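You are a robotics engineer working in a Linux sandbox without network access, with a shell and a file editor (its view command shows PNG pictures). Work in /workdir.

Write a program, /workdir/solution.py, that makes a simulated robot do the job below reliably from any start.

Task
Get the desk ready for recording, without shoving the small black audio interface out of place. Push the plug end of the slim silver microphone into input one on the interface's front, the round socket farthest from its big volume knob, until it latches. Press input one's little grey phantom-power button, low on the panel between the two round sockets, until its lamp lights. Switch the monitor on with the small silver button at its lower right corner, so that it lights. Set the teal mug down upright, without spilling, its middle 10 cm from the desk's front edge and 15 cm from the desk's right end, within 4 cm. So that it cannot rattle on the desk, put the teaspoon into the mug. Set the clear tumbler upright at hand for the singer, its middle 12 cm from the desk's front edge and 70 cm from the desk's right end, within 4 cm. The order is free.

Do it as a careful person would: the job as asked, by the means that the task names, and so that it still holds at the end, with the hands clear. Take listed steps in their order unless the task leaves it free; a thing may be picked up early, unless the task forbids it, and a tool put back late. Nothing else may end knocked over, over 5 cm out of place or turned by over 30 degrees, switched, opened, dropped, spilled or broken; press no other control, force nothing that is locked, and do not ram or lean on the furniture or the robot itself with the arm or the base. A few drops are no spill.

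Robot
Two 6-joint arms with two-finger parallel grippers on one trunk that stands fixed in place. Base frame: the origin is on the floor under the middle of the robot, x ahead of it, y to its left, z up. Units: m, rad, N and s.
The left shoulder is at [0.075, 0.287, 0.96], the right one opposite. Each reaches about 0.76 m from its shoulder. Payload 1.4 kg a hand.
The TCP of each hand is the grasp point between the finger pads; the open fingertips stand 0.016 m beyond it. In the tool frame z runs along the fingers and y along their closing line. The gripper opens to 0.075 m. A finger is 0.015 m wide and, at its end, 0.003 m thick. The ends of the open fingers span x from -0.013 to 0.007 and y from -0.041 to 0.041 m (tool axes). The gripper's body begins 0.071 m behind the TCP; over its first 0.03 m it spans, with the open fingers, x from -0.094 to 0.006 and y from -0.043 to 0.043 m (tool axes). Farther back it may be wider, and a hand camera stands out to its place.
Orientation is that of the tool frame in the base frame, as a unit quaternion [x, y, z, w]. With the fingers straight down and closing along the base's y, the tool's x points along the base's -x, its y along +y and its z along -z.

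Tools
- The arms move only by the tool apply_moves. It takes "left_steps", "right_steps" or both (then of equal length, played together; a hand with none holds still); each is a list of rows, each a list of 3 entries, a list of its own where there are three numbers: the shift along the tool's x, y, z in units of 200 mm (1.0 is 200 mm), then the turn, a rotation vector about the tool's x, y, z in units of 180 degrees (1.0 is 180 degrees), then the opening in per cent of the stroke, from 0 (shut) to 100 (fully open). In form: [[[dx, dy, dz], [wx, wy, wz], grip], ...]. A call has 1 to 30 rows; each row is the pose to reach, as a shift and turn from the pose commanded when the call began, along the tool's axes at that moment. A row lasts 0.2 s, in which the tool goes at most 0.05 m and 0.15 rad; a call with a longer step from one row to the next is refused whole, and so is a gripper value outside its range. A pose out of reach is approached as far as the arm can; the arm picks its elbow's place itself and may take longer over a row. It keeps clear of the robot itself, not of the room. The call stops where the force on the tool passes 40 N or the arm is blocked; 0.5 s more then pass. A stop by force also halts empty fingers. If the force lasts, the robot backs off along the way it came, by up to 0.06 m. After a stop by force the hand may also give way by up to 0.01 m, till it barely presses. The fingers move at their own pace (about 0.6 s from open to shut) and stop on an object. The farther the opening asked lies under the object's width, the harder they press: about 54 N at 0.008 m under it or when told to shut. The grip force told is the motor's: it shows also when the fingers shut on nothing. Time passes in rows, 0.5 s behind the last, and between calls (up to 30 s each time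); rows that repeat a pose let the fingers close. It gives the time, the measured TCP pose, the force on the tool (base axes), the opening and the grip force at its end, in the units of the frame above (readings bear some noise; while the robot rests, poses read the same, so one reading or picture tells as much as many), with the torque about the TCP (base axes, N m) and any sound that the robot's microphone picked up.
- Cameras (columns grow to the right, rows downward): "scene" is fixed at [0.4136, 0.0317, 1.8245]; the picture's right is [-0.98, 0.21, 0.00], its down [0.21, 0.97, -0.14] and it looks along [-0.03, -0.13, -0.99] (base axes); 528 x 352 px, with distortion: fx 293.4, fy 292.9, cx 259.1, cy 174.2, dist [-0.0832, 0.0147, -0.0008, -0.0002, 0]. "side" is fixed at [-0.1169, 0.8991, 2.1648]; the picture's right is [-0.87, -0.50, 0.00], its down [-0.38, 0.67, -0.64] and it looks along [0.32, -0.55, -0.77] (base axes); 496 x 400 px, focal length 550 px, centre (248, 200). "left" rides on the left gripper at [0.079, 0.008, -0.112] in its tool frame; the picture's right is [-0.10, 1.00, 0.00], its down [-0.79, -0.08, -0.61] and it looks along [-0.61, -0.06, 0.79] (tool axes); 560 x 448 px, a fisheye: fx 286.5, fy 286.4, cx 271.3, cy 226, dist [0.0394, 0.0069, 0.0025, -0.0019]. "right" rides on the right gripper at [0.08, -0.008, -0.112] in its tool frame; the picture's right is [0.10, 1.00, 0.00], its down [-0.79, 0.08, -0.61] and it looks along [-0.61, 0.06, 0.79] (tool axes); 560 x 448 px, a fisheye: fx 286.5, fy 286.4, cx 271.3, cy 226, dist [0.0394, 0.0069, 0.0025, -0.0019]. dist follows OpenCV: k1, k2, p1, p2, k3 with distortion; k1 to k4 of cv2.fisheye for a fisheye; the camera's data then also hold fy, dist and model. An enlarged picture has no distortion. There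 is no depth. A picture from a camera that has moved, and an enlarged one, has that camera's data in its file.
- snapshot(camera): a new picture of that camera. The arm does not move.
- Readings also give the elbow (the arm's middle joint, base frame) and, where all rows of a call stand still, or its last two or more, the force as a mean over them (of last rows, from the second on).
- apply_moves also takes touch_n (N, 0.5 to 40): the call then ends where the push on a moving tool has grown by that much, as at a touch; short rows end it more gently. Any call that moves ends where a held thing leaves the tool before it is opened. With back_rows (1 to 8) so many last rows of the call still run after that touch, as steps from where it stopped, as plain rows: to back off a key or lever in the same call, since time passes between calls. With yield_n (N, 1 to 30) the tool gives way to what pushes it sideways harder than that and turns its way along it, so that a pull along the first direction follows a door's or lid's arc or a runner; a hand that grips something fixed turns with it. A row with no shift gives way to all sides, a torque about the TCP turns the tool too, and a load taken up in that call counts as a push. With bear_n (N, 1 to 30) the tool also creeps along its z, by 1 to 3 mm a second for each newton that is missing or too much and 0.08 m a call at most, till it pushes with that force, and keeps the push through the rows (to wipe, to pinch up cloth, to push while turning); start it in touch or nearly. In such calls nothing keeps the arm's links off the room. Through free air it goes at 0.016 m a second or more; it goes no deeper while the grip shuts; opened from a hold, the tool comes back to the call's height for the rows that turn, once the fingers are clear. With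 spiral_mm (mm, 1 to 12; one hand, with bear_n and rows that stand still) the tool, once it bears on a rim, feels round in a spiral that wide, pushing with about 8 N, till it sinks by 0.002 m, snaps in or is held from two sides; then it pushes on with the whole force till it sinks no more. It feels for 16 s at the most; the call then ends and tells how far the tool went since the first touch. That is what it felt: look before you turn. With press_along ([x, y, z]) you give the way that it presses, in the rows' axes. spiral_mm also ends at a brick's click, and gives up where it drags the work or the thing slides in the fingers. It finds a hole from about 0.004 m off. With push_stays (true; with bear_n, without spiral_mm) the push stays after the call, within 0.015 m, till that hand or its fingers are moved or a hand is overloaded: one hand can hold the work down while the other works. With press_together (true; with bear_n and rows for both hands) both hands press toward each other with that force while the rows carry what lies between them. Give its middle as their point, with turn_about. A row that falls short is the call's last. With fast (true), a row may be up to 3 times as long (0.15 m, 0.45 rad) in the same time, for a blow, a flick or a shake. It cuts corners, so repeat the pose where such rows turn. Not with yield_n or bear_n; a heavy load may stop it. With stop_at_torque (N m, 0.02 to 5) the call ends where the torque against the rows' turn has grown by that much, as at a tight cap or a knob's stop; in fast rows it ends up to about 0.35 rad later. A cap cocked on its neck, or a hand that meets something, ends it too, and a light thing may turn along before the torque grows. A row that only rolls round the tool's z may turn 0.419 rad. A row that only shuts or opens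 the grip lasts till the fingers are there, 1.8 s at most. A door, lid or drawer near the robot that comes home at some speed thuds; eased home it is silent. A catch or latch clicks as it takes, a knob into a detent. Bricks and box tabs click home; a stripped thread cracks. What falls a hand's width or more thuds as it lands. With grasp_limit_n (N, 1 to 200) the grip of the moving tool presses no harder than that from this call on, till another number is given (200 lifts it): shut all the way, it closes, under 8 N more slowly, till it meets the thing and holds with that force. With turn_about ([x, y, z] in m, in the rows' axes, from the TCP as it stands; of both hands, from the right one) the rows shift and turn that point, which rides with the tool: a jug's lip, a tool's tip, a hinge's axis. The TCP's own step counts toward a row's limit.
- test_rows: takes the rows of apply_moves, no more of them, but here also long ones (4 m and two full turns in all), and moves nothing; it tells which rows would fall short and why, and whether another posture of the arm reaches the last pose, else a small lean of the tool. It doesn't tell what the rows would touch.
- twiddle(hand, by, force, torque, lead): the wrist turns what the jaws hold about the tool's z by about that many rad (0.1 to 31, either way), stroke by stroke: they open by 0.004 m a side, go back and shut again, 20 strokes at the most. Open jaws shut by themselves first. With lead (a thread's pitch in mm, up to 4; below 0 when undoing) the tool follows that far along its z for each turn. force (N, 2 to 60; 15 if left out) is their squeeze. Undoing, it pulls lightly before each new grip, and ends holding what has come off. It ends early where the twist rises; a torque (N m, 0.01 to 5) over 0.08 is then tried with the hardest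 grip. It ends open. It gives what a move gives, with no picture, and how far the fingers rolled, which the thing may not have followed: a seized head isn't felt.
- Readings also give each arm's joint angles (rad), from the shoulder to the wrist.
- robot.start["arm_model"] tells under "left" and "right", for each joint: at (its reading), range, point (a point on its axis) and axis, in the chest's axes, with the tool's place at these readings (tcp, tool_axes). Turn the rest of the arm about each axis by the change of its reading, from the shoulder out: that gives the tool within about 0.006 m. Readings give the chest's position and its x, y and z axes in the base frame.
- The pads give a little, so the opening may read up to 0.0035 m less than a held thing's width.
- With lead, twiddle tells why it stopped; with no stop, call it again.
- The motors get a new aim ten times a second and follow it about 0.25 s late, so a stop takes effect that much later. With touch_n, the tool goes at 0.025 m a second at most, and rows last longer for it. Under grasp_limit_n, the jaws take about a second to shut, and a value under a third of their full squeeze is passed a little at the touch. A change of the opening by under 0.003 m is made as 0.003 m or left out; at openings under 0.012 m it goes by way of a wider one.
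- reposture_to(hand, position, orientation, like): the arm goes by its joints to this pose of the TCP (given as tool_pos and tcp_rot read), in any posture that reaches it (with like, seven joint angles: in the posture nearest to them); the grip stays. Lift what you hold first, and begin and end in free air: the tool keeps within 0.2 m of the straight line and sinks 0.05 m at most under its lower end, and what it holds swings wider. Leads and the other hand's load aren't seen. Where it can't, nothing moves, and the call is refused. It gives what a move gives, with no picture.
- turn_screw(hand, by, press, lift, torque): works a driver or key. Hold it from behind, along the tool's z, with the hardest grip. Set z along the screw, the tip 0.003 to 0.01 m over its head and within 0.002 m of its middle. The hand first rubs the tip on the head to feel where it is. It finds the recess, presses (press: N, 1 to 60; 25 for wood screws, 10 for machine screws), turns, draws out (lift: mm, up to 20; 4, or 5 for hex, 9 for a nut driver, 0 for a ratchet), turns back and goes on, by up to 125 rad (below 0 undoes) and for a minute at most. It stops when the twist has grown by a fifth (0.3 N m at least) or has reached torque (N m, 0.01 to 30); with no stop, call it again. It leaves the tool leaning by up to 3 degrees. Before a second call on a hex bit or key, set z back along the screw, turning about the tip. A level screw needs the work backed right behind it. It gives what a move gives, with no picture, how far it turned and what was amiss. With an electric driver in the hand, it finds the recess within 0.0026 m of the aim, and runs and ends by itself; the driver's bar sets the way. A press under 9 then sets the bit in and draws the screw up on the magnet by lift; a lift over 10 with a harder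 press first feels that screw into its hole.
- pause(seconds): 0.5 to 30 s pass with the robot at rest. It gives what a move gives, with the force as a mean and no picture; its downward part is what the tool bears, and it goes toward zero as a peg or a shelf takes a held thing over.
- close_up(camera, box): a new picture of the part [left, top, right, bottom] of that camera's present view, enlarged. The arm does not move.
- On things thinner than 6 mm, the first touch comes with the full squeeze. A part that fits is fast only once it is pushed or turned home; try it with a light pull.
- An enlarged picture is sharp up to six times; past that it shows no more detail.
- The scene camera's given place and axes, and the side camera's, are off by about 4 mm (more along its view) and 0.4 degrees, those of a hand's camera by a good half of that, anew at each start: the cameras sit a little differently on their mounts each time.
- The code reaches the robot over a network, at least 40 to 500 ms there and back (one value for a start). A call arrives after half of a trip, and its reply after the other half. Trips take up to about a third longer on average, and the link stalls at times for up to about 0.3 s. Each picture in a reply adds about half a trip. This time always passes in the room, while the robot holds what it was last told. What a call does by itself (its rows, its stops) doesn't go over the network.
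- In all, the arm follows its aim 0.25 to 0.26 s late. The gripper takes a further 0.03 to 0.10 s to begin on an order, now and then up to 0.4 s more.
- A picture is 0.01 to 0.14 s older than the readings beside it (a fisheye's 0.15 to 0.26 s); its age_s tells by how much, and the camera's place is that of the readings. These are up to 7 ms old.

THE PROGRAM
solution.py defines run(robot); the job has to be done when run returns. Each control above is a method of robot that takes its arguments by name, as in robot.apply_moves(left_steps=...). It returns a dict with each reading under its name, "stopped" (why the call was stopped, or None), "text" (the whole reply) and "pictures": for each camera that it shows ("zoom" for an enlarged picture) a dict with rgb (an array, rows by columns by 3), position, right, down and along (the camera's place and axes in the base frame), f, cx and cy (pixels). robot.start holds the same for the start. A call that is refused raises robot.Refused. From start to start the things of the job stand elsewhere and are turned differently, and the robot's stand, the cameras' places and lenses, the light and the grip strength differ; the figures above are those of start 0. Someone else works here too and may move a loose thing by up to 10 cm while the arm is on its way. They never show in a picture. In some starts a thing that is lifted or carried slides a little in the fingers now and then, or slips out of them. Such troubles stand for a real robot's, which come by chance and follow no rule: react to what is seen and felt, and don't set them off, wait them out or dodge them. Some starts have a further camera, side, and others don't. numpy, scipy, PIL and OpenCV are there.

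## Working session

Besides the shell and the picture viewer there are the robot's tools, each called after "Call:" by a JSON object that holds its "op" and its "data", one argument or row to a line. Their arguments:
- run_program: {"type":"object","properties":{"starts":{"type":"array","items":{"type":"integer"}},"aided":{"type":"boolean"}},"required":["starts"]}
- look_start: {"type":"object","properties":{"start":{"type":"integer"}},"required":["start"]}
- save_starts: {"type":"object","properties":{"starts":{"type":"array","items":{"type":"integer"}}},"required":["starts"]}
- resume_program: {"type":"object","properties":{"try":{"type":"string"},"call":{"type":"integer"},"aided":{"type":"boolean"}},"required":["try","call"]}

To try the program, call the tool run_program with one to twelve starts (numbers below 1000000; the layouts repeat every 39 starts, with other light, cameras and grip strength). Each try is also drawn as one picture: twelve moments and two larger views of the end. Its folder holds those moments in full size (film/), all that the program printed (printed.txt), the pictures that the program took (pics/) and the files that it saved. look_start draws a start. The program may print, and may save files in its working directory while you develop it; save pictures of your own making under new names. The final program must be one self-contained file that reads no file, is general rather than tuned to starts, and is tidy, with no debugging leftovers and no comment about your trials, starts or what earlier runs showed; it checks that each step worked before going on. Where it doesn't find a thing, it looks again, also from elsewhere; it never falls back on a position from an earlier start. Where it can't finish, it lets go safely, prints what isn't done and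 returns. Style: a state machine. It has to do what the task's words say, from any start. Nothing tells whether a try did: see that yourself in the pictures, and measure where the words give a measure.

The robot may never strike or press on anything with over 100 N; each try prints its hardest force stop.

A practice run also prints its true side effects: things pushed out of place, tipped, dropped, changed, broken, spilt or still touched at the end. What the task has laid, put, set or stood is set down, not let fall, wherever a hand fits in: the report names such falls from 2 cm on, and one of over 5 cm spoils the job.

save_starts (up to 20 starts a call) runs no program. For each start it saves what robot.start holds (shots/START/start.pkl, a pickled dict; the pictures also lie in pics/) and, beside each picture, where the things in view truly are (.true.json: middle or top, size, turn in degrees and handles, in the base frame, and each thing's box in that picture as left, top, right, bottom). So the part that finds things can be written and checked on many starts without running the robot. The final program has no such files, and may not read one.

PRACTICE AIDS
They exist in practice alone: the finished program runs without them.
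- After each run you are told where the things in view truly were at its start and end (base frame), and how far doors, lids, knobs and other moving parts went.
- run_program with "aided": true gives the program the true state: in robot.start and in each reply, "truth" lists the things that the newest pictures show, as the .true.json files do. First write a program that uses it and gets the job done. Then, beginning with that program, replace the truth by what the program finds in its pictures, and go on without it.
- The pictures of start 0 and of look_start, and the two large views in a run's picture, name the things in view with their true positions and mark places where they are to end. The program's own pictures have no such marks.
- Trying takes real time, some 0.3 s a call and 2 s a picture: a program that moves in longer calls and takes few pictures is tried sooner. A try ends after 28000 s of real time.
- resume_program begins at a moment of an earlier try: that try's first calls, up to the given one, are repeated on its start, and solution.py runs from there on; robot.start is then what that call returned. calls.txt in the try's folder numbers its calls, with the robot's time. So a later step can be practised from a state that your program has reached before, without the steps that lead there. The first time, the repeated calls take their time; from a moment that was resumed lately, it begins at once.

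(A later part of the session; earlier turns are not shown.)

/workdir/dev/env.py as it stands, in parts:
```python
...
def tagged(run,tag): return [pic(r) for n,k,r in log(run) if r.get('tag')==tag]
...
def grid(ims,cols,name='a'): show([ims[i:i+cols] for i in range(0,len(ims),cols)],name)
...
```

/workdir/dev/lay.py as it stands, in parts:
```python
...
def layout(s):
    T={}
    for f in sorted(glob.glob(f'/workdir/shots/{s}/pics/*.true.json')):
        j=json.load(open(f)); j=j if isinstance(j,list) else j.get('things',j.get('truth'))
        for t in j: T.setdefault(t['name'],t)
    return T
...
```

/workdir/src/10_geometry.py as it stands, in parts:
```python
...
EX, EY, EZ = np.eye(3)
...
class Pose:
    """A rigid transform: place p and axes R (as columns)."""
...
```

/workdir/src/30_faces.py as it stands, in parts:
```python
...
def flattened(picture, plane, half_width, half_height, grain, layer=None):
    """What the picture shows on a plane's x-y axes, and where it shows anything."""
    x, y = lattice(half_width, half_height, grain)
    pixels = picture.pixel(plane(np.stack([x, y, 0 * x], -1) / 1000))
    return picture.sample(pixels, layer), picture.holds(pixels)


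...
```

View /workdir/view/a.png

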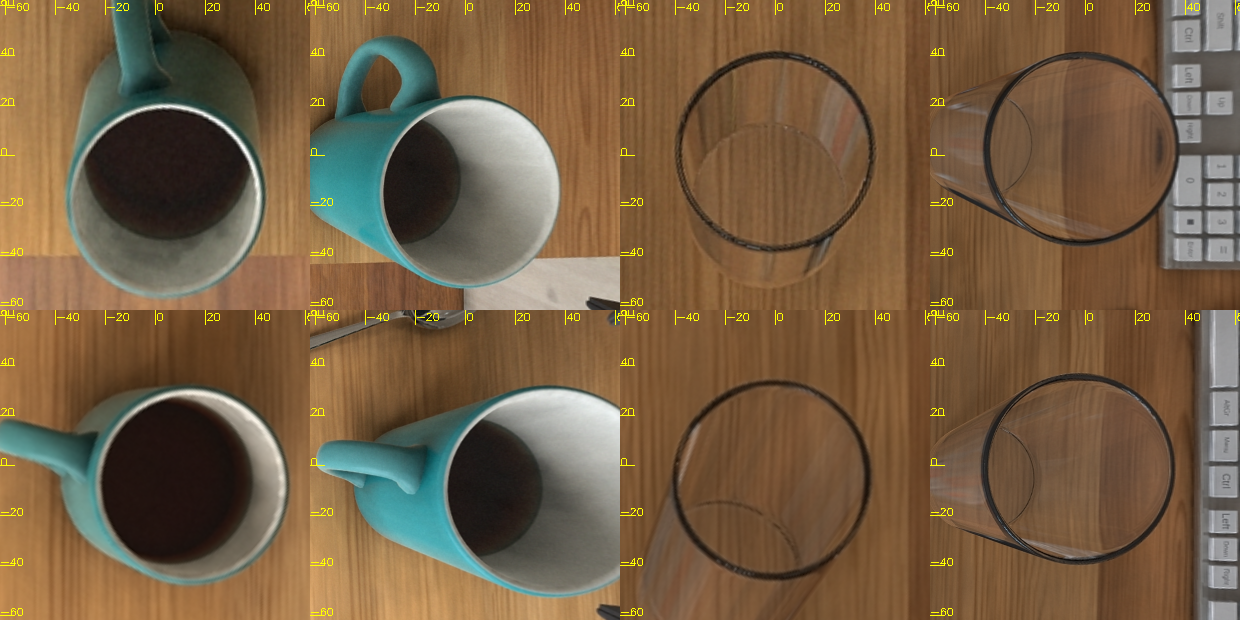

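Call:
{"op": "run_program", "data": {
  "starts": [3,5,6,10,14,17,24,26,27,30,33,36]
}}

```text
start 3: the program ran to its end; ended at 12 s after 10 calls; force stops 0; side effects: none; picture: runs/025_start3/film.png
truly, at the start (base frame, m): audio interface middle [0.555, -0.057, 0.761], turned -84.0 degrees; mug middle [0.483, -0.253, 0.775], turned -113.0 degrees; desk front top [0.385, 0.25, 0.728], turned -90.0 degrees; teaspoon middle [0.317, -0.22, 0.735], turned -112.0 degrees; tumbler middle [0.419, 0.319, 0.774], turned 52.0 degrees; condenser microphone middle [0.332, 0.2, 0.738], turned -90.0 degrees; input one gain knob middle [0.48, 0.003, 0.78], turned to 0.0 degrees (shut 0.0, open 270.0); input two gain knob middle [0.484, -0.04, 0.781], turned to 0.0 degrees (shut 0.0, open 270.0); monitor mix knob middle [0.487, -0.059, 0.78], turned to 135.0 degrees (shut 0.0, open 270.0); memory card middle [0.546, 0.182, 0.729], turned -78.0 degrees; enter key middle [0.584, 0.24, 0.736], slid to -0.0 (shut 0.0, open 0.002); keypad point key middle [0.584, 0.258, 0.736], slid to -0.0 (shut 0.0, open 0.002); main volume knob middle [0.492, -0.129, 0.776], turned to 45.0 degrees (shut 0.0, open 270.0); keypad zero key middle [0.583, 0.284, 0.736], slid to -0.0 (shut 0.0, open 0.002); keypad equals key middle [0.603, 0.241, 0.738], slid to -0.0 (shut 0.0, open 0.002); keypad three key middle [0.603, 0.258, 0.738], slid to -0.0 (shut 0.0, open 0.002)
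truly, at the end (base frame, m): audio interface middle [0.555, -0.057, 0.761], turned -84.0 degrees; monitor power button middle [0.721, 0.135, 0.868], slid to -0.0 (shut 0.0, open 0.002); mug middle [0.483, -0.253, 0.775], turned -113.0 degrees; desk front top [0.385, 0.25, 0.728], turned -90.0 degrees; teaspoon middle [0.317, -0.22, 0.735], turned -112.0 degrees; tumbler middle [0.419, 0.319, 0.774], turned 52.0 degrees
truly, parts that move: input one gain knob turns from 0 (shut) to 270 (open) degrees: 0 at the start, 0 to 0 on the way, 0 at the end; input two gain knob turns from 0 (shut) to 270 (open) degrees: 0 at the start, 0 to 0 on the way, 0 at the end; monitor mix knob turns from 0 (shut) to 270 (open) degrees: 135 at the start, 135 to 135 on the way, 135 at the end; enter key slides from 0 (shut) to 2 (open) mm: -0 at the start, -0 to -0 on the way, -0 at the end; keypad point key slides from 0 (shut) to 2 (open) mm: -0 at the start, -0 to -0 on the way, -0 at the end; main volume knob turns from 0 (shut) to 270 (open) degrees: 45 at the start, 45 to 45 on the way, 45 at the end; keypad zero key slides from 0 (shut) to 2 (open) mm: -0 at the start, -0 to -0 on the way, -0 at the end; keypad equals key slides from 0 (shut) to 2 (open) mm: -0 at the start, -0 to -0 on the way, -0 at the end
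left cam [-0.7033 -1.2172 -1.052 ]
right cam [ 2.6532  1.1498 -0.9443]

start 5: the program ran to its end; ended at 13 s after 10 calls; force stops 0; side effects: none; picture: runs/025_start5/film.png
truly, at the start (base frame, m): audio interface middle [0.559, -0.061, 0.761], turned -79.0 degrees; mug middle [0.419, -0.274, 0.775], turned -62.0 degrees; desk front top [0.385, 0.25, 0.728], turned -90.0 degrees; teaspoon middle [0.413, -0.045, 0.735], turned -84.0 degrees; tumbler middle [0.533, 0.138, 0.775], turned 98.0 degrees; condenser microphone middle [0.332, 0.2, 0.738], turned -90.0 degrees; input two gain knob middle [0.487, -0.051, 0.78], turned to 0.0 degrees (shut 0.0, open 270.0); monitor mix knob middle [0.491, -0.069, 0.779], turned to 135.0 degrees (shut 0.0, open 270.0); input one gain knob middle [0.478, -0.008, 0.779], turned to 0.0 degrees (shut 0.0, open 270.0); main volume knob middle [0.503, -0.139, 0.776], turned to 45.0 degrees (shut 0.0, open 270.0); headphone volume knob middle [0.51, -0.167, 0.783], turned to 0.0 degrees (shut 0.0, open 270.0); headphone plug middle [0.515, -0.167, 0.755], turned -79.0 degrees; memory card middle [0.546, 0.182, 0.729], turned -78.0 degrees
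truly, at the end (base frame, m): audio interface middle [0.559, -0.061, 0.761], turned -79.0 degrees; mug middle [0.419, -0.274, 0.775], turned -62.0 degrees; desk front top [0.385, 0.25, 0.728], turned -90.0 degrees; teaspoon middle [0.413, -0.045, 0.735], turned -84.0 degrees; tumbler middle [0.533, 0.138, 0.775], turned 98.0 degrees
truly, parts that move: input two gain knob turns from 0 (shut) to 270 (open) degrees: 0 at the start, 0 to 0 on the way, 0 at the end; monitor mix knob turns from 0 (shut) to 270 (open) degrees: 135 at the start, 135 to 135 on the way, 135 at the end; input one gain knob turns from 0 (shut) to 270 (open) degrees: 0 at the start, 0 to 0 on the way, 0 at the end; main volume knob turns from 0 (shut) to 270 (open) degrees: 45 at the start, 45 to 45 on the way, 45 at the end; headphone volume knob turns from 0 (shut) to 270 (open) degrees: 0 at the start, 0 to 0 on the way, 0 at the end
left cam [ 2.8989 -2.723  -0.7134]
right cam [ 3.7781 -0.4634 -3.5572]

start 6: the program ran to its end; ended at 14 s after 10 calls; force stops 0; side effects: none; picture: runs/025_start6/film.png
truly, at the start (base frame, m): audio interface middle [0.605, -0.057, 0.761], turned -84.0 degrees; mug middle [0.487, -0.361, 0.775], turned -130.0 degrees; desk front top [0.435, 0.25, 0.728], turned -90.0 degrees; teaspoon middle [0.358, -0.213, 0.735], turned 5.0 degrees; tumbler middle [0.481, 0.279, 0.774], turned -109.0 degrees; condenser microphone middle [0.382, 0.2, 0.738], turned -90.0 degrees; input one gain knob middle [0.53, 0.003, 0.78], turned to 0.0 degrees (shut 0.0, open 270.0); monitor mix knob middle [0.537, -0.058, 0.78], turned to 135.0 degrees (shut 0.0, open 270.0); input two gain knob middle [0.534, -0.04, 0.781], turned to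 0.0 degrees (shut 0.0, open 270.0); main volume knob middle [0.542, -0.129, 0.776], turned to 45.0 degrees (shut 0.0, open 270.0); headphone volume knob middle [0.547, -0.158, 0.783], turned to 0.0 degrees (shut 0.0, open 270.0); headphone plug middle [0.552, -0.158, 0.755], turned -84.0 degrees
truly, at the end (base frame, m): audio interface middle [0.605, -0.057, 0.761], turned -84.0 degrees; monitor power button middle [0.771, 0.135, 0.868], slid to -0.0 (shut 0.0, open 0.002); mug middle [0.487, -0.361, 0.775], turned -130.0 degrees; desk front top [0.435, 0.25, 0.728], turned -90.0 degrees; teaspoon middle [0.358, -0.213, 0.735], turned 5.0 degrees; tumbler middle [0.481, 0.279, 0.774], turned -109.0 degrees
truly, parts that move: input one gain knob turns from 0 (shut) to 270 (open) degrees: 0 at the start, 0 to 0 on the way, 0 at the end; monitor mix knob turns from 0 (shut) to 270 (open) degrees: 135 at the start, 135 to 135 on the way, 135 at the end; input two gain knob turns from 0 (shut) to 270 (open) degrees: 0 at the start, 0 to 0 on the way, 0 at the end; main volume knob turns from 0 (shut) to 270 (open) degrees: 45 at the start, 45 to 45 on the way, 45 at the end; headphone volume knob turns from 0 (shut) to 270 (open) degrees: 0 at the start, 0 to 0 on the way, 0 at the end; monitor power button slides from 0 (shut) to 2 (open) mm: -0 at the start, -0 to -0 on the way, -0 at the end
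left cam [-4.3668  1.3402 -0.9036]
right cam [ 3.5986 -1.5432 -1.2367]

start 10: the program ran to its end; ended at 12 s after 10 calls; force stops 0; side effects: none; picture: runs/025_start10/film.png
truly, at the start (base frame, m): audio interface middle [0.505, -0.007, 0.761], turned -84.0 degrees; mug middle [0.33, -0.277, 0.775], turned -146.0 degrees; desk front top [0.335, 0.3, 0.728], turned -90.0 degrees; teaspoon middle [0.315, 0.003, 0.735], turned 36.0 degrees; tumbler middle [0.423, 0.198, 0.774], turned 171.0 degrees; condenser microphone middle [0.282, 0.25, 0.738], turned -90.0 degrees; input one gain knob middle [0.43, 0.053, 0.78], turned to 0.0 degrees (shut 0.0, open 270.0); input two gain knob middle [0.434, 0.01, 0.781], turned to 0.0 degrees (shut 0.0, open 270.0); monitor mix knob middle [0.437, -0.009, 0.78], turned to 135.0 degrees (shut 0.0, open 270.0); memory card middle [0.496, 0.232, 0.729], turned -78.0 degrees; main volume knob middle [0.442, -0.079, 0.776], turned to 45.0 degrees (shut 0.0, open 270.0); headphone volume knob middle [0.447, -0.108, 0.783], turned to 0.0 degrees (shut 0.0, open 270.0); enter key middle [0.534, 0.29, 0.736], slid to -0.0 (shut 0.0, open 0.002); keypad point key middle [0.534, 0.308, 0.736], slid to -0.0 (shut 0.0, open 0.002); headphone plug middle [0.452, -0.108, 0.755], turned -84.0 degrees; keypad equals key middle [0.553, 0.291, 0.738], slid to -0.0 (shut 0.0, open 0.002)
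truly, at the end (base frame, m): audio interface middle [0.505, -0.007, 0.761], turned -84.0 degrees; monitor power button middle [0.671, 0.185, 0.868], slid to -0.0 (shut 0.0, open 0.002); mug middle [0.33, -0.277, 0.775], turned -146.0 degrees; desk front top [0.335, 0.3, 0.728], turned -90.0 degrees; teaspoon middle [0.315, 0.003, 0.735], turned 36.0 degrees; tumbler middle [0.423, 0.198, 0.774], turned 171.0 degrees; wireless mouse middle [0.34, 0.72, 0.752], turned -90.0 degrees; mouse pad middle [0.34, 0.72, 0.729], turned -90.0 degrees; right mouse button middle [0.369, 0.704, 0.762], slid to -0.0 (shut 0.0, open 0.001); scroll wheel middle [0.37, 0.72, 0.76], turned to 0.0 degrees (shut 0.0, open 360.0); left mouse button middle [0.369, 0.736, 0.762], slid to -0.0 (shut 0.0, open 0.001)
truly, parts that move: input one gain knob turns from 0 (shut) to 270 (open) degrees: 0 at the start, 0 to 0 on the way, 0 at the end; input two gain knob turns from 0 (shut) to 270 (open) degrees: 0 at the start, 0 to 0 on the way, 0 at the end; monitor mix knob turns from 0 (shut) to 270 (open) degrees: 135 at the start, 135 to 135 on the way, 135 at the end; main volume knob turns from 0 (shut) to 270 (open) degrees: 45 at the start, 45 to 45 on the way, 45 at the end; headphone volume knob turns from 0 (shut) to 270 (open) degrees: 0 at the start, 0 to 0 on the way, 0 at the end; enter key slides from 0 (shut) to 2 (open) mm: -0 at the start, -0 to -0 on the way, -0 at the end; keypad point key slides from 0 (shut) to 2 (open) mm: -0 at the start, -0 to -0 on the way, -0 at the end; keypad equals key slides from 0 (shut) to 2 (open) mm: -0 at the start, -0 to -0 on the way, -0 at the end
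left cam None
right cam [-1.3113 -0.4183  1.3004]

start 14: the program ran to its end; ended at 17 s after 10 calls; force stops 0; side effects: none; picture: runs/025_start14/film.png
truly, at the start (base frame, m): audio interface middle [0.505, -0.007, 0.761], turned -84.0 degrees; mug middle [0.427, -0.205, 0.775], turned -99.0 degrees; desk front top [0.335, 0.3, 0.728], turned -90.0 degrees; teaspoon middle [0.242, -0.021, 0.735], turned 99.0 degrees; tumbler middle [0.435, 0.401, 0.774], turned 162.0 degrees; condenser microphone middle [0.282, 0.25, 0.738], turned -90.0 degrees; input one gain knob middle [0.43, 0.053, 0.78], turned to 0.0 degrees (shut 0.0, open 270.0); memory card middle [0.496, 0.232, 0.729], turned -78.0 degrees; input two gain knob middle [0.434, 0.01, 0.781], turned to 0.0 degrees (shut 0.0, open 270.0); enter key middle [0.534, 0.29, 0.736], slid to -0.0 (shut 0.0, open 0.002); monitor mix knob middle [0.437, -0.009, 0.78], turned to 135.0 degrees (shut 0.0, open 270.0); keypad point key middle [0.534, 0.308, 0.736], slid to -0.0 (shut 0.0, open 0.002); keypad zero key middle [0.533, 0.334, 0.736], slid to -0.0 (shut 0.0, open 0.002); keypad equals key middle [0.553, 0.291, 0.738], slid to -0.0 (shut 0.0, open 0.002); keypad three key middle [0.553, 0.308, 0.738], slid to -0.0 (shut 0.0, open 0.002); keypad two key middle [0.552, 0.326, 0.738], slid to -0.0 (shut 0.0, open 0.002)
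truly, at the end (base frame, m): audio interface middle [0.505, -0.007, 0.761], turned -84.0 degrees; monitor power button middle [0.671, 0.185, 0.868], slid to -0.0 (shut 0.0, open 0.002); mug middle [0.427, -0.205, 0.775], turned -99.0 degrees; desk front top [0.335, 0.3, 0.728], turned -90.0 degrees; teaspoon middle [0.242, -0.021, 0.735], turned 99.0 degrees; tumbler middle [0.435, 0.401, 0.774], turned 162.0 degrees; wireless mouse middle [0.34, 0.72, 0.752], turned -90.0 degrees
truly, parts that move: input one gain knob turns from 0 (shut) to 270 (open) degrees: 0 at the start, 0 to 0 on the way, 0 at the end; input two gain knob turns from 0 (shut) to 270 (open) degrees: 0 at the start, 0 to 0 on the way, 0 at the end; enter key slides from 0 (shut) to 2 (open) mm: -0 at the start, -0 to -0 on the way, -0 at the end; monitor mix knob turns from 0 (shut) to 270 (open) degrees: 135 at the start, 135 to 135 on the way, 135 at the end; keypad point key slides from 0 (shut) to 2 (open) mm: -0 at the start, -0 to -0 on the way, -0 at the end; keypad zero key slides from 0 (shut) to 2 (open) mm: -0 at the start, -0 to -0 on the way, -0 at the end; keypad equals key slides from 0 (shut) to 2 (open) mm: -0 at the start, -0 to -0 on the way, -0 at the end; keypad three key slides from 0 (shut) to 2 (open) mm: -0 at the start, -0 to -0 on the way, -0 at the end
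left cam [ 1.406   3.7281 -1.8884]
right cam [ 0.6496  2.4145 -1.4381]

start 17: the program ran to its end; ended at 13 s after 10 calls; force stops 0; side effects: none; picture: runs/025_start17/film.png
truly, at the start (base frame, m): audio interface middle [0.605, -0.107, 0.761], turned -84.0 degrees; mug middle [0.457, -0.402, 0.775], turned -83.0 degrees; desk front top [0.435, 0.2, 0.728], turned -90.0 degrees; teaspoon middle [0.399, -0.193, 0.735], turned -68.0 degrees; tumbler middle [0.55, 0.369, 0.774], turned 164.0 degrees; condenser microphone middle [0.382, 0.15, 0.738], turned -90.0 degrees; monitor mix knob middle [0.537, -0.109, 0.78], turned to 135.0 degrees (shut 0.0, open 270.0); input two gain knob middle [0.534, -0.09, 0.781], turned to 0.0 degrees (shut 0.0, open 270.0); input one gain knob middle [0.53, -0.047, 0.78], turned to 0.0 degrees (shut 0.0, open 270.0); main volume knob middle [0.542, -0.179, 0.776], turned to 45.0 degrees (shut 0.0, open 270.0); headphone volume knob middle [0.547, -0.208, 0.783], turned to 0.0 degrees (shut 0.0, open 270.0); headphone plug middle [0.552, -0.208, 0.755], turned -84.0 degrees; memory card middle [0.596, 0.132, 0.729], turned -78.0 degrees
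truly, at the end (base frame, m): audio interface middle [0.605, -0.107, 0.761], turned -84.0 degrees; mug middle [0.457, -0.402, 0.775], turned -83.0 degrees; desk front top [0.435, 0.2, 0.728], turned -90.0 degrees; teaspoon middle [0.399, -0.193, 0.735], turned -68.0 degrees; tumbler middle [0.55, 0.369, 0.774], turned 164.0 degrees
truly, parts that move: monitor mix knob turns from 0 (shut) to 270 (open) degrees: 135 at the start, 135 to 135 on the way, 135 at the end; input two gain knob turns from 0 (shut) to 270 (open) degrees: 0 at the start, 0 to 0 on the way, 0 at the end; input one gain knob turns from 0 (shut) to 270 (open) degrees: 0 at the start, 0 to 0 on the way, 0 at the end; main volume knob turns from 0 (shut) to 270 (open) degrees: 45 at the start, 45 to 45 on the way, 45 at the end; headphone volume knob turns from 0 (shut) to 270 (open) degrees: 0 at the start, 0 to 0 on the way, 0 at the end
left cam [ 1.7106 -3.6073 -0.0365]
right cam [ 0.4856 -1.0288  0.6304]

start 24: the program ran to its end; ended at 14 s after 10 calls; force stops 0; side effects: none; picture: runs/025_start24/film.png
truly, at the start (base frame, m): audio interface middle [0.605, -0.057, 0.761], turned -84.0 degrees; mug middle [0.519, -0.296, 0.775], turned -95.0 degrees; desk front top [0.435, 0.25, 0.728], turned -90.0 degrees; teaspoon middle [0.372, -0.25, 0.735], turned 138.0 degrees; tumbler middle [0.453, 0.324, 0.774], turned -111.0 degrees; condenser microphone middle [0.382, 0.2, 0.738], turned -90.0 degrees; headphone volume knob middle [0.547, -0.158, 0.783], turned to 0.0 degrees (shut 0.0, open 270.0); main volume knob middle [0.542, -0.129, 0.776], turned to 45.0 degrees (shut 0.0, open 270.0); monitor mix knob middle [0.537, -0.059, 0.78], turned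 to 135.0 degrees (shut 0.0, open 270.0); input two gain knob middle [0.534, -0.04, 0.781], turned to 0.0 degrees (shut 0.0, open 270.0); headphone plug middle [0.552, -0.158, 0.755], turned -84.0 degrees; memory card middle [0.596, 0.182, 0.729], turned -78.0 degrees; enter key middle [0.634, 0.24, 0.736], slid to -0.0 (shut 0.0, open 0.002)
truly, at the end (base frame, m): audio interface middle [0.605, -0.057, 0.761], turned -84.0 degrees; mug middle [0.519, -0.296, 0.775], turned -95.0 degrees; desk front top [0.435, 0.25, 0.728], turned -90.0 degrees; teaspoon middle [0.372, -0.25, 0.735], turned 138.0 degrees; tumbler middle [0.453, 0.324, 0.774], turned -111.0 degrees
truly, parts that move: headphone volume knob turns from 0 (shut) to 270 (open) degrees: 0 at the start, 0 to 0 on the way, 0 at the end; main volume knob turns from 0 (shut) to 270 (open) degrees: 45 at the start, 45 to 45 on the way, 45 at the end; monitor mix knob turns from 0 (shut) to 270 (open) degrees: 135 at the start, 135 to 135 on the way, 135 at the end; input two gain knob turns from 0 (shut) to 270 (open) degrees: 0 at the start, 0 to 0 on the way, 0 at the end; enter key slides from 0 (shut) to 2 (open) mm: -0 at the start, -0 to -0 on the way, -0 at the end
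left cam [ 6.1119  0.2031 -1.2382]
right cam [-5.0441  3.3725  6.7648]

start 26: the program ran to its end; ended at 16 s after 10 calls; force stops 0; side effects: none; picture: runs/025_start26/film.png
truly, at the start (base frame, m): audio interface middle [0.605, -0.107, 0.761], turned -84.0 degrees; mug middle [0.446, -0.376, 0.775], turned 169.0 degrees; desk front top [0.435, 0.2, 0.728], turned -90.0 degrees; teaspoon middle [0.361, -0.22, 0.735], turned -113.0 degrees; tumbler middle [0.55, 0.353, 0.774], turned 177.0 degrees; condenser microphone middle [0.382, 0.15, 0.738], turned -90.0 degrees; monitor mix knob middle [0.537, -0.109, 0.78], turned to 135.0 degrees (shut 0.0, open 270.0); input two gain knob middle [0.534, -0.09, 0.781], turned to 0.0 degrees (shut 0.0, open 270.0); input one gain knob middle [0.53, -0.047, 0.78], turned to 0.0 degrees (shut 0.0, open 270.0); main volume knob middle [0.542, -0.179, 0.776], turned to 45.0 degrees (shut 0.0, open 270.0); headphone volume knob middle [0.547, -0.208, 0.783], turned to 0.0 degrees (shut 0.0, open 270.0); headphone plug middle [0.552, -0.208, 0.755], turned -84.0 degrees; memory card middle [0.596, 0.132, 0.729], turned -78.0 degrees
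truly, at the end (base frame, m): audio interface middle [0.605, -0.107, 0.761], turned -84.0 degrees; mug middle [0.446, -0.376, 0.775], turned 169.0 degrees; desk front top [0.435, 0.2, 0.728], turned -90.0 degrees; teaspoon middle [0.361, -0.22, 0.735], turned -113.0 degrees; tumbler middle [0.55, 0.353, 0.774], turned 177.0 degrees
truly, parts that move: monitor mix knob turns from 0 (shut) to 270 (open) degrees: 135 at the start, 135 to 135 on the way, 135 at the end; input two gain knob turns from 0 (shut) to 270 (open) degrees: 0 at the start, 0 to 0 on the way, 0 at the end; input one gain knob turns from 0 (shut) to 270 (open) degrees: 0 at the start, 0 to 0 on the way, 0 at the end; main volume knob turns from 0 (shut) to 270 (open) degrees: 45 at the start, 45 to 45 on the way, 45 at the end; headphone volume knob turns from 0 (shut) to 270 (open) degrees: 0 at the start, 0 to 0 on the way, 0 at the end
left cam [ 0.317  -0.0977  0.2184]
right cam [-0.7518 -0.1665  1.6387]

start 27: the program ran to its end; ended at 12 s after 10 calls; force stops 0; side effects: none; picture: runs/025_start27/film.png
truly, at the start (base frame, m): audio interface middle [0.555, -0.057, 0.761], turned -84.0 degrees; mug middle [0.419, -0.328, 0.775], turned -145.0 degrees; desk front top [0.385, 0.25, 0.728], turned -90.0 degrees; teaspoon middle [0.314, -0.057, 0.735], turned 164.0 degrees; tumbler middle [0.458, 0.39, 0.774], turned -168.0 degrees; condenser microphone middle [0.332, 0.2, 0.738], turned -90.0 degrees; headphone volume knob middle [0.497, -0.158, 0.783], turned to 0.0 degrees (shut 0.0, open 270.0); main volume knob middle [0.492, -0.129, 0.776], turned to 45.0 degrees (shut 0.0, open 270.0); monitor mix knob middle [0.487, -0.059, 0.78], turned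 to 135.0 degrees (shut 0.0, open 270.0); input two gain knob middle [0.484, -0.04, 0.781], turned to 0.0 degrees (shut 0.0, open 270.0); headphone plug middle [0.502, -0.158, 0.755], turned -84.0 degrees; memory card middle [0.546, 0.182, 0.729], turned -78.0 degrees; enter key middle [0.584, 0.24, 0.736], slid to -0.0 (shut 0.0, open 0.002); keypad point key middle [0.584, 0.258, 0.736], slid to -0.0 (shut 0.0, open 0.002); keypad zero key middle [0.583, 0.284, 0.736], slid to -0.0 (shut 0.0, open 0.002); keypad equals key middle [0.603, 0.241, 0.738], slid to -0.0 (shut 0.0, open 0.002)
truly, at the end (base frame, m): audio interface middle [0.555, -0.057, 0.761], turned -84.0 degrees; mug middle [0.419, -0.328, 0.775], turned -145.0 degrees; desk front top [0.385, 0.25, 0.728], turned -90.0 degrees; teaspoon middle [0.314, -0.057, 0.735], turned 164.0 degrees; tumbler middle [0.458, 0.39, 0.774], turned -168.0 degrees; wireless mouse middle [0.39, 0.67, 0.752], turned -90.0 degrees
truly, parts that move: headphone volume knob turns from 0 (shut) to 270 (open) degrees: 0 at the start, 0 to 0 on the way, 0 at the end; main volume knob turns from 0 (shut) to 270 (open) degrees: 45 at the start, 45 to 45 on the way, 45 at the end; monitor mix knob turns from 0 (shut) to 270 (open) degrees: 135 at the start, 135 to 135 on the way, 135 at the end; input two gain knob turns from 0 (shut) to 270 (open) degrees: 0 at the start, 0 to 0 on the way, 0 at the end; enter key slides from 0 (shut) to 2 (open) mm: -0 at the start, -0 to -0 on the way, -0 at the end; keypad point key slides from 0 (shut) to 2 (open) mm: -0 at the start, -0 to -0 on the way, -0 at the end; keypad zero key slides from 0 (shut) to 2 (open) mm: -0 at the start, -0 to -0 on the way, -0 at the end; keypad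 equals key slides from 0 (shut) to 2 (open) mm: -0 at the start, -0 to -0 on the way, -0 at the end
left cam [-3.4462  1.9372 -1.2627]
right cam [ 1.5727 -0.1409 -2.7162]

start 30: the program ran to its end; ended at 14 s after 10 calls; force stops 0; side effects: none; picture: runs/025_start30/film.png
truly, at the start (base frame, m): audio interface middle [0.555, -0.007, 0.761], turned -84.0 degrees; mug middle [0.449, -0.194, 0.775], turned -37.0 degrees; desk front top [0.385, 0.3, 0.728], turned -90.0 degrees; teaspoon middle [0.348, -0.033, 0.735], turned -120.0 degrees; tumbler middle [0.429, 0.323, 0.774], turned 171.0 degrees; condenser microphone middle [0.332, 0.25, 0.738], turned -90.0 degrees; input one gain knob middle [0.48, 0.053, 0.78], turned to 0.0 degrees (shut 0.0, open 270.0); input two gain knob middle [0.484, 0.01, 0.781], turned to 0.0 degrees (shut 0.0, open 270.0); monitor mix knob middle [0.487, -0.009, 0.78], turned to 135.0 degrees (shut 0.0, open 270.0); memory card middle [0.546, 0.232, 0.729], turned -78.0 degrees; main volume knob middle [0.492, -0.079, 0.776], turned to 45.0 degrees (shut 0.0, open 270.0); headphone volume knob middle [0.497, -0.108, 0.783], turned to 0.0 degrees (shut 0.0, open 270.0); enter key middle [0.584, 0.29, 0.736], slid to -0.0 (shut 0.0, open 0.002); keypad point key middle [0.584, 0.308, 0.736], slid to -0.0 (shut 0.0, open 0.002); headphone plug middle [0.502, -0.108, 0.755], turned -84.0 degrees; keypad equals key middle [0.603, 0.291, 0.738], slid to -0.0 (shut 0.0, open 0.002)
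truly, at the end (base frame, m): audio interface middle [0.555, -0.007, 0.761], turned -84.0 degrees; mug middle [0.449, -0.194, 0.775], turned -37.0 degrees; desk front top [0.385, 0.3, 0.728], turned -90.0 degrees; teaspoon middle [0.348, -0.033, 0.735], turned -120.0 degrees; tumbler middle [0.429, 0.323, 0.774], turned 171.0 degrees
truly, parts that move: input one gain knob turns from 0 (shut) to 270 (open) degrees: 0 at the start, 0 to 0 on the way, 0 at the end; input two gain knob turns from 0 (shut) to 270 (open) degrees: 0 at the start, 0 to 0 on the way, 0 at the end; monitor mix knob turns from 0 (shut) to 270 (open) degrees: 135 at the start, 135 to 135 on the way, 135 at the end; main volume knob turns from 0 (shut) to 270 (open) degrees: 45 at the start, 45 to 45 on the way, 45 at the end; headphone volume knob turns from 0 (shut) to 270 (open) degrees: 0 at the start, 0 to 0 on the way, 0 at the end; enter key slides from 0 (shut) to 2 (open) mm: -0 at the start, -0 to -0 on the way, -0 at the end; keypad point key slides from 0 (shut) to 2 (open) mm: -0 at the start, -0 to -0 on the way, -0 at the end; keypad equals key slides from 0 (shut) to 2 (open) mm: -0 at the start, -0 to -0 on the way, -0 at the end
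left cam [-1.745  -2.5703  0.2821]
right cam [-2.2461 -1.1907  1.6238]

start 33: the program ran to its end; ended at 15 s after 10 calls; force stops 0; side effects: none; picture: runs/025_start33/film.png
truly, at the start (base frame, m): audio interface middle [0.555, -0.007, 0.761], turned -84.0 degrees; mug middle [0.428, -0.191, 0.775], turned -117.0 degrees; desk front top [0.385, 0.3, 0.728], turned -90.0 degrees; teaspoon middle [0.414, 0.007, 0.735], turned 82.0 degrees; tumbler middle [0.441, 0.456, 0.774], turned -131.0 degrees; condenser microphone middle [0.332, 0.25, 0.738], turned -90.0 degrees; input one gain knob middle [0.48, 0.053, 0.78], turned to 0.0 degrees (shut 0.0, open 270.0); monitor mix knob middle [0.487, -0.009, 0.78], turned to 135.0 degrees (shut 0.0, open 270.0); input two gain knob middle [0.484, 0.01, 0.781], turned to 0.0 degrees (shut 0.0, open 270.0); main volume knob middle [0.492, -0.079, 0.776], turned to 45.0 degrees (shut 0.0, open 270.0); headphone volume knob middle [0.497, -0.108, 0.783], turned to 0.0 degrees (shut 0.0, open 270.0); headphone plug middle [0.502, -0.108, 0.755], turned -84.0 degrees; memory card middle [0.546, 0.232, 0.729], turned -78.0 degrees; enter key middle [0.584, 0.29, 0.736], slid to -0.0 (shut 0.0, open 0.002); keypad point key middle [0.584, 0.308, 0.736], slid to -0.0 (shut 0.0, open 0.002); keypad equals key middle [0.603, 0.291, 0.738], slid to -0.0 (shut 0.0, open 0.002)
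truly, at the end (base frame, m): audio interface middle [0.555, -0.007, 0.761], turned -84.0 degrees; monitor power button middle [0.721, 0.185, 0.868], slid to -0.0 (shut 0.0, open 0.002); mug middle [0.428, -0.191, 0.775], turned -117.0 degrees; desk front top [0.385, 0.3, 0.728], turned -90.0 degrees; teaspoon middle [0.414, 0.007, 0.735], turned 82.0 degrees; tumbler middle [0.441, 0.456, 0.774], turned -131.0 degrees
truly, parts that move: input one gain knob turns from 0 (shut) to 270 (open) degrees: 0 at the start, 0 to 0 on the way, 0 at the end; monitor mix knob turns from 0 (shut) to 270 (open) degrees: 135 at the start, 135 to 135 on the way, 135 at the end; input two gain knob turns from 0 (shut) to 270 (open) degrees: 0 at the start, 0 to 0 on the way, 0 at the end; main volume knob turns from 0 (shut) to 270 (open) degrees: 45 at the start, 45 to 45 on the way, 45 at the end; headphone volume knob turns from 0 (shut) to 270 (open) degrees: 0 at the start, 0 to 0 on the way, 0 at the end; enter key slides from 0 (shut) to 2 (open) mm: -0 at the start, -0 to -0 on the way, -0 at the end; keypad point key slides from 0 (shut) to 2 (open) mm: -0 at the start, -0 to -0 on the way, -0 at the end; keypad equals key slides from 0 (shut) to 2 (open) mm: -0 at the start, -0 to -0 on the way, -0 at the end
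left cam [-0.2479  1.2061  0.1498]
right cam [0.1421 1.1356 2.3312]

start 36: the program ran to its end; ended at 13 s after 10 calls; force stops 0; side effects: none; picture: runs/025_start36/film.png
truly, at the start (base frame, m): audio interface middle [0.559, -0.061, 0.761], turned -79.0 degrees; mug middle [0.463, -0.336, 0.775], turned 85.0 degrees; desk front top [0.385, 0.25, 0.728], turned -90.0 degrees; teaspoon middle [0.4, -0.167, 0.735], turned 102.0 degrees; tumbler middle [0.538, 0.131, 0.774], turned -130.0 degrees; condenser microphone middle [0.332, 0.2, 0.738], turned -90.0 degrees; monitor mix knob middle [0.491, -0.069, 0.779], turned to 135.0 degrees (shut 0.0, open 270.0); headphone volume knob middle [0.51, -0.167, 0.783], turned to 0.0 degrees (shut 0.0, open 270.0); main volume knob middle [0.503, -0.139, 0.776], turned to 45.0 degrees (shut 0.0, open 270.0); input two gain knob middle [0.487, -0.051, 0.78], turned to 0.0 degrees (shut 0.0, open 270.0); input one gain knob middle [0.478, -0.008, 0.779], turned to 0.0 degrees (shut 0.0, open 270.0); headphone plug middle [0.515, -0.167, 0.755], turned -79.0 degrees; memory card middle [0.546, 0.182, 0.729], turned -78.0 degrees; enter key middle [0.584, 0.24, 0.736], slid to -0.0 (shut 0.0, open 0.002); keypad point key middle [0.584, 0.258, 0.736], slid to -0.0 (shut 0.0, open 0.002); keypad equals key middle [0.603, 0.241, 0.738], slid to -0.0 (shut 0.0, open 0.002)
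truly, at the end (base frame, m): audio interface middle [0.559, -0.061, 0.761], turned -79.0 degrees; monitor power button middle [0.721, 0.135, 0.868], slid to -0.0 (shut 0.0, open 0.002); mug middle [0.463, -0.336, 0.775], turned 85.0 degrees; desk front top [0.385, 0.25, 0.728], turned -90.0 degrees; teaspoon middle [0.4, -0.167, 0.735], turned 102.0 degrees; tumbler middle [0.538, 0.131, 0.774], turned -130.0 degrees
truly, parts that move: monitor mix knob turns from 0 (shut) to 270 (open) degrees: 135 at the start, 135 to 135 on the way, 135 at the end; headphone volume knob turns from 0 (shut) to 270 (open) degrees: 0 at the start, 0 to 0 on the way, 0 at the end; main volume knob turns from 0 (shut) to 270 (open) degrees: 45 at the start, 45 to 45 on the way, 45 at the end; input two gain knob turns from 0 (shut) to 270 (open) degrees: 0 at the start, 0 to 0 on the way, 0 at the end; input one gain knob turns from 0 (shut) to 270 (open) degrees: 0 at the start, 0 to 0 on the way, 0 at the end; enter key slides from 0 (shut) to 2 (open) mm: -0 at the start, -0 to -0 on the way, -0 at the end; keypad point key slides from 0 (shut) to 2 (open) mm: -0 at the start, -0 to -0 on the way, -0 at the end; keypad equals key slides from 0 (shut) to 2 (open) mm: -0 at the start, -0 to -0 on the way, -0 at the end
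left cam [ 2.9152  0.4748 -5.3125]
right cam [ 0.5925  1.2054 -2.0977]
```

```bash
cd /workdir
cat > dev/o1.py <<'E'
exec(open('dev/lay.py').read().split("if __name__")[0])
S=[3,5,6,10,14,17,24,26,27,30,33,36]
def ortho(ps,z,g):
    P=Pose([0.42,0,z],np.c_[-EY,EX,EZ]); out=None
    for p in ps:
        f,seen=flattened(p,P,560,290,g)
        out=f*seen[...,None] if out is None else np.where(seen[...,None],f,out)
    return out
if __name__=='__main__': grid([ortho(tagged(f'025_start{s}','tile'),0.728,0.4) for s in S],3)
E
python3 dev/o1.py
```

```text
(no output)
```

View /workdir/view/a.png

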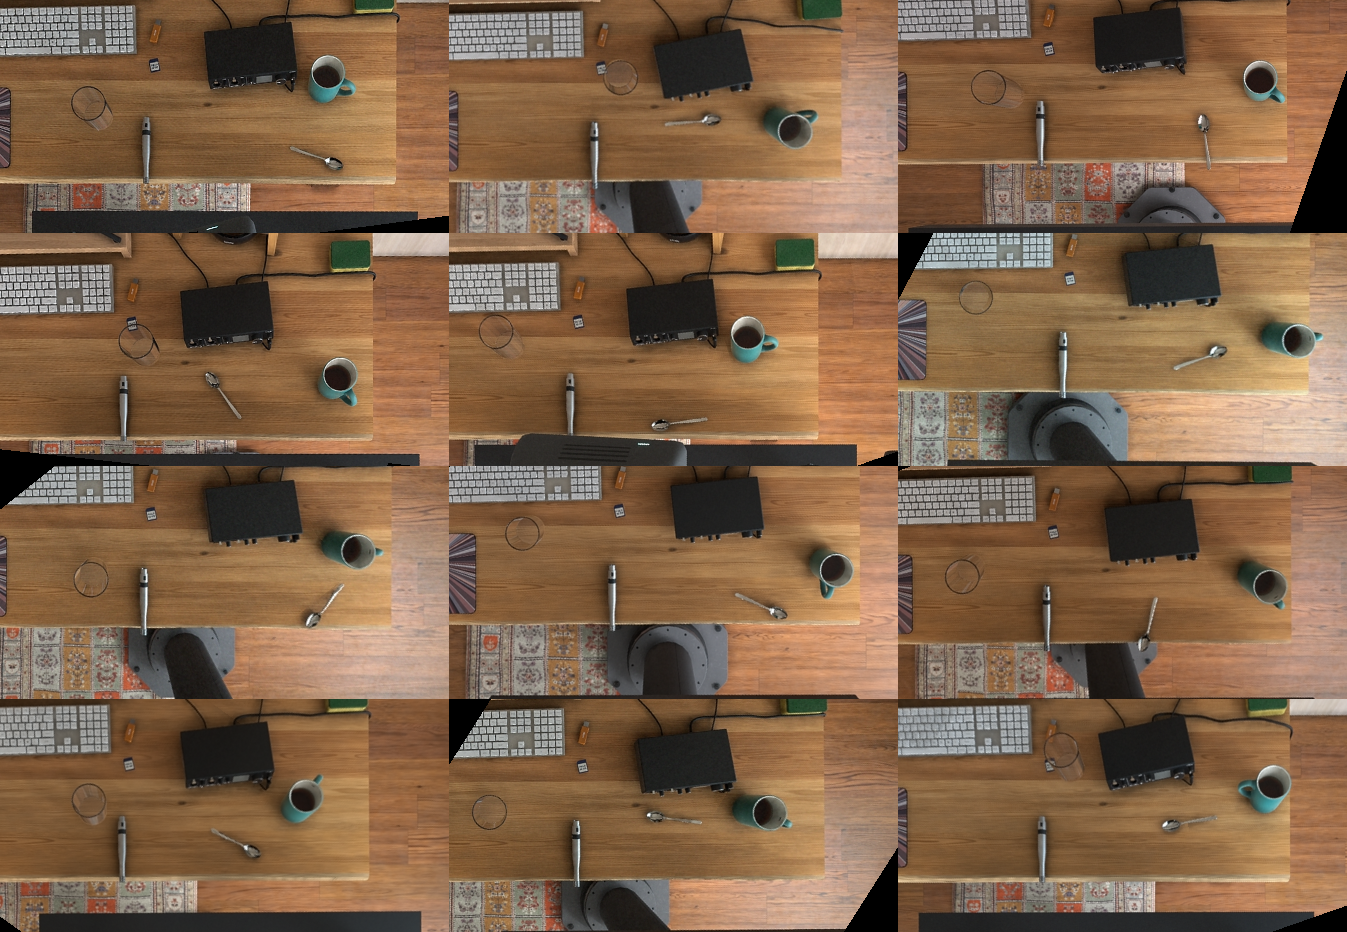

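```bash
cd /workdir && cat > dev/o2.py <<'E'
exec(open('dev/o1.py').read().split("if __name__")[0])
def plot(curves,h=110):
    im=np.full((h,len(curves[0])*2,3),255,np.uint8)
    for c,col in zip(curves,((0,0,0),(255,0,0),(0,0,255))):
        cv2.polylines(im,[np.c_[np.arange(len(c))*2,h/2-np.clip((c-np.median(c[len(c)//2+20:]))*150,-h/2,h/2)].astype(np.int32)],False,col)
    cv2.line(im,(len(c),0),(len(c),h),(0,200,0)); return im
ims=[]
for s in S:
    T=layout(s); X,Y,_=T['desk front']['top']; o=ortho(tagged(f'025_start{s}','tile'),0.728,1.0).astype(np.float32)+5
    lg=np.log(o); lay=np.stack([lg[...,1]*0.5,3*(lg[...,1]-0.6*lg[...,0]-0.4*lg[...,2]),0.5*(lg[...,0]-lg[...,2])],-1)
    row=int(round(290-(X-0.13-0.42)*1000)); col=int(round(560-(Y-0.67)*1000))
    f=np.median(lay[row-80:min(row+80,581),200:col-30],1)[::-1]; f=np.r_[np.repeat(f[:1],160-len(f),0),f]
    e=np.median(lay[row-230:row-15,col-80:col+80],0)[::-1]
    ims+=[plot(f.T),plot(e.T)]
grid(ims,4)
E
python3 dev/o2.py
```

```text
Traceback (most recent call last):
  File "/workdir/dev/o2.py", line 1, in <module>
    exec(open('dev/o1.py').read().split("if __name__")[0])
    ~~~~^^^^^^^^^^^^^^^^^^^^^^^^^^^^^^^^^^^^^^^^^^^^^^^^^^
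  File "<string>", line 1
    exec(open('dev/lay.py').read().split("
                                         ^
SyntaxError: unterminated string literal (detected at line 1)
```

View /workdir/view/a.png

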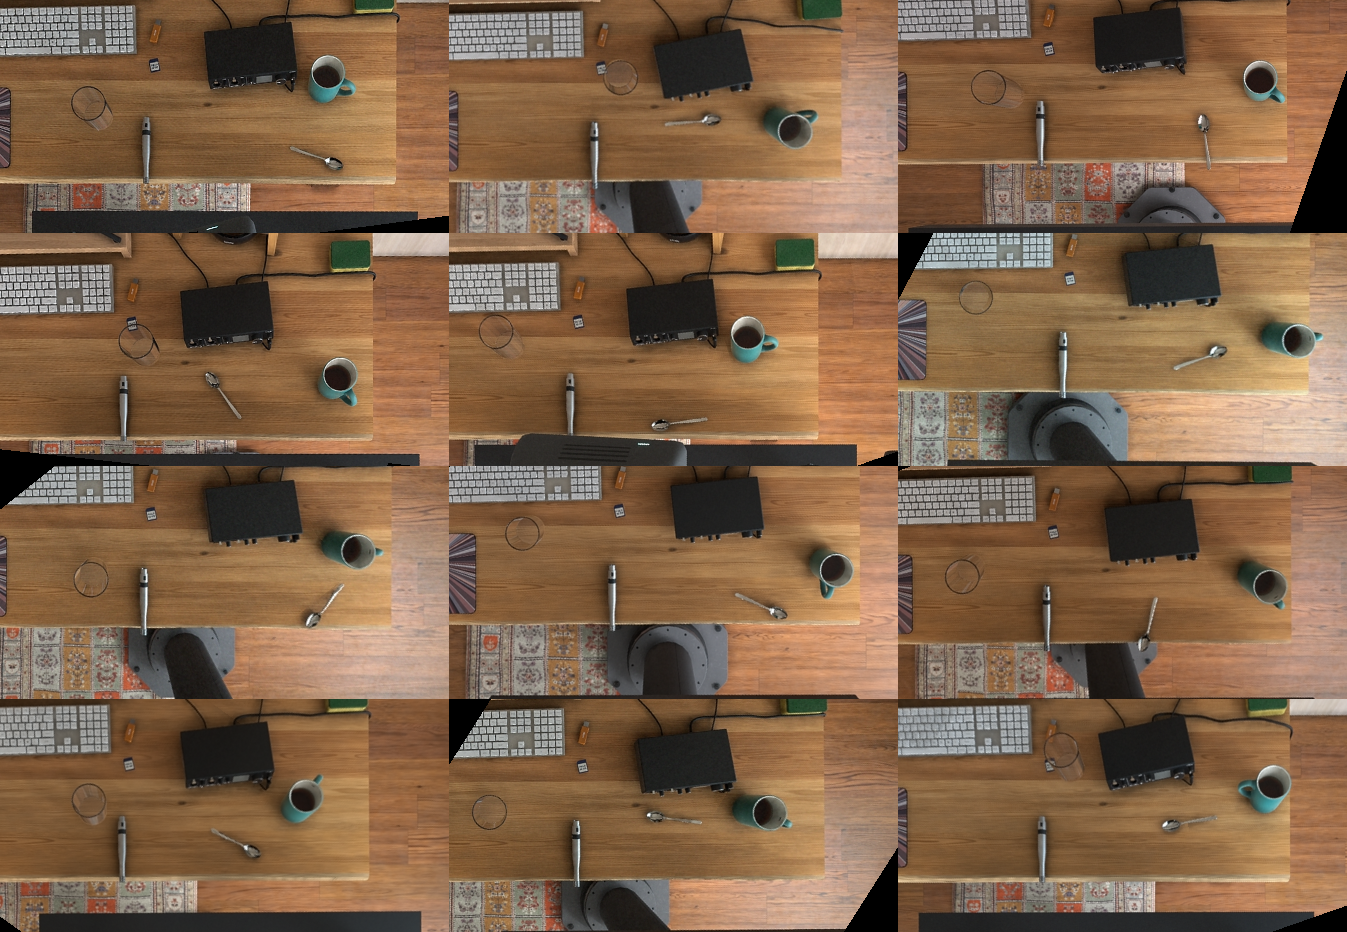

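```bash
cd /workdir && cat >> dev/env.py <<'E'
def layout(s):
    T={}
    for f in sorted(glob.glob(f'/workdir/shots/{s%39}/pics/*.true.json')):
        for t in json.load(open(f))['things']: T.setdefault(t['name'],t)
    return T
S=[3,5,6,10,14,17,24,26,27,30,33,36]
def ortho(ps,z,g):
    P=Pose([0.42,0,z],np.c_[-EY,EX,EZ]); out=None
    for p in ps:
        f,seen=flattened(p,P,560,290,g)
        out=f*seen[...,None] if out is None else np.where(seen[...,None],f,out)
    return out
E
sed -i "1s/.*/exec(open('dev\/env.py').read())/" dev/o2.py && python3 dev/o2.py && echo ok
```

```text
ok
```

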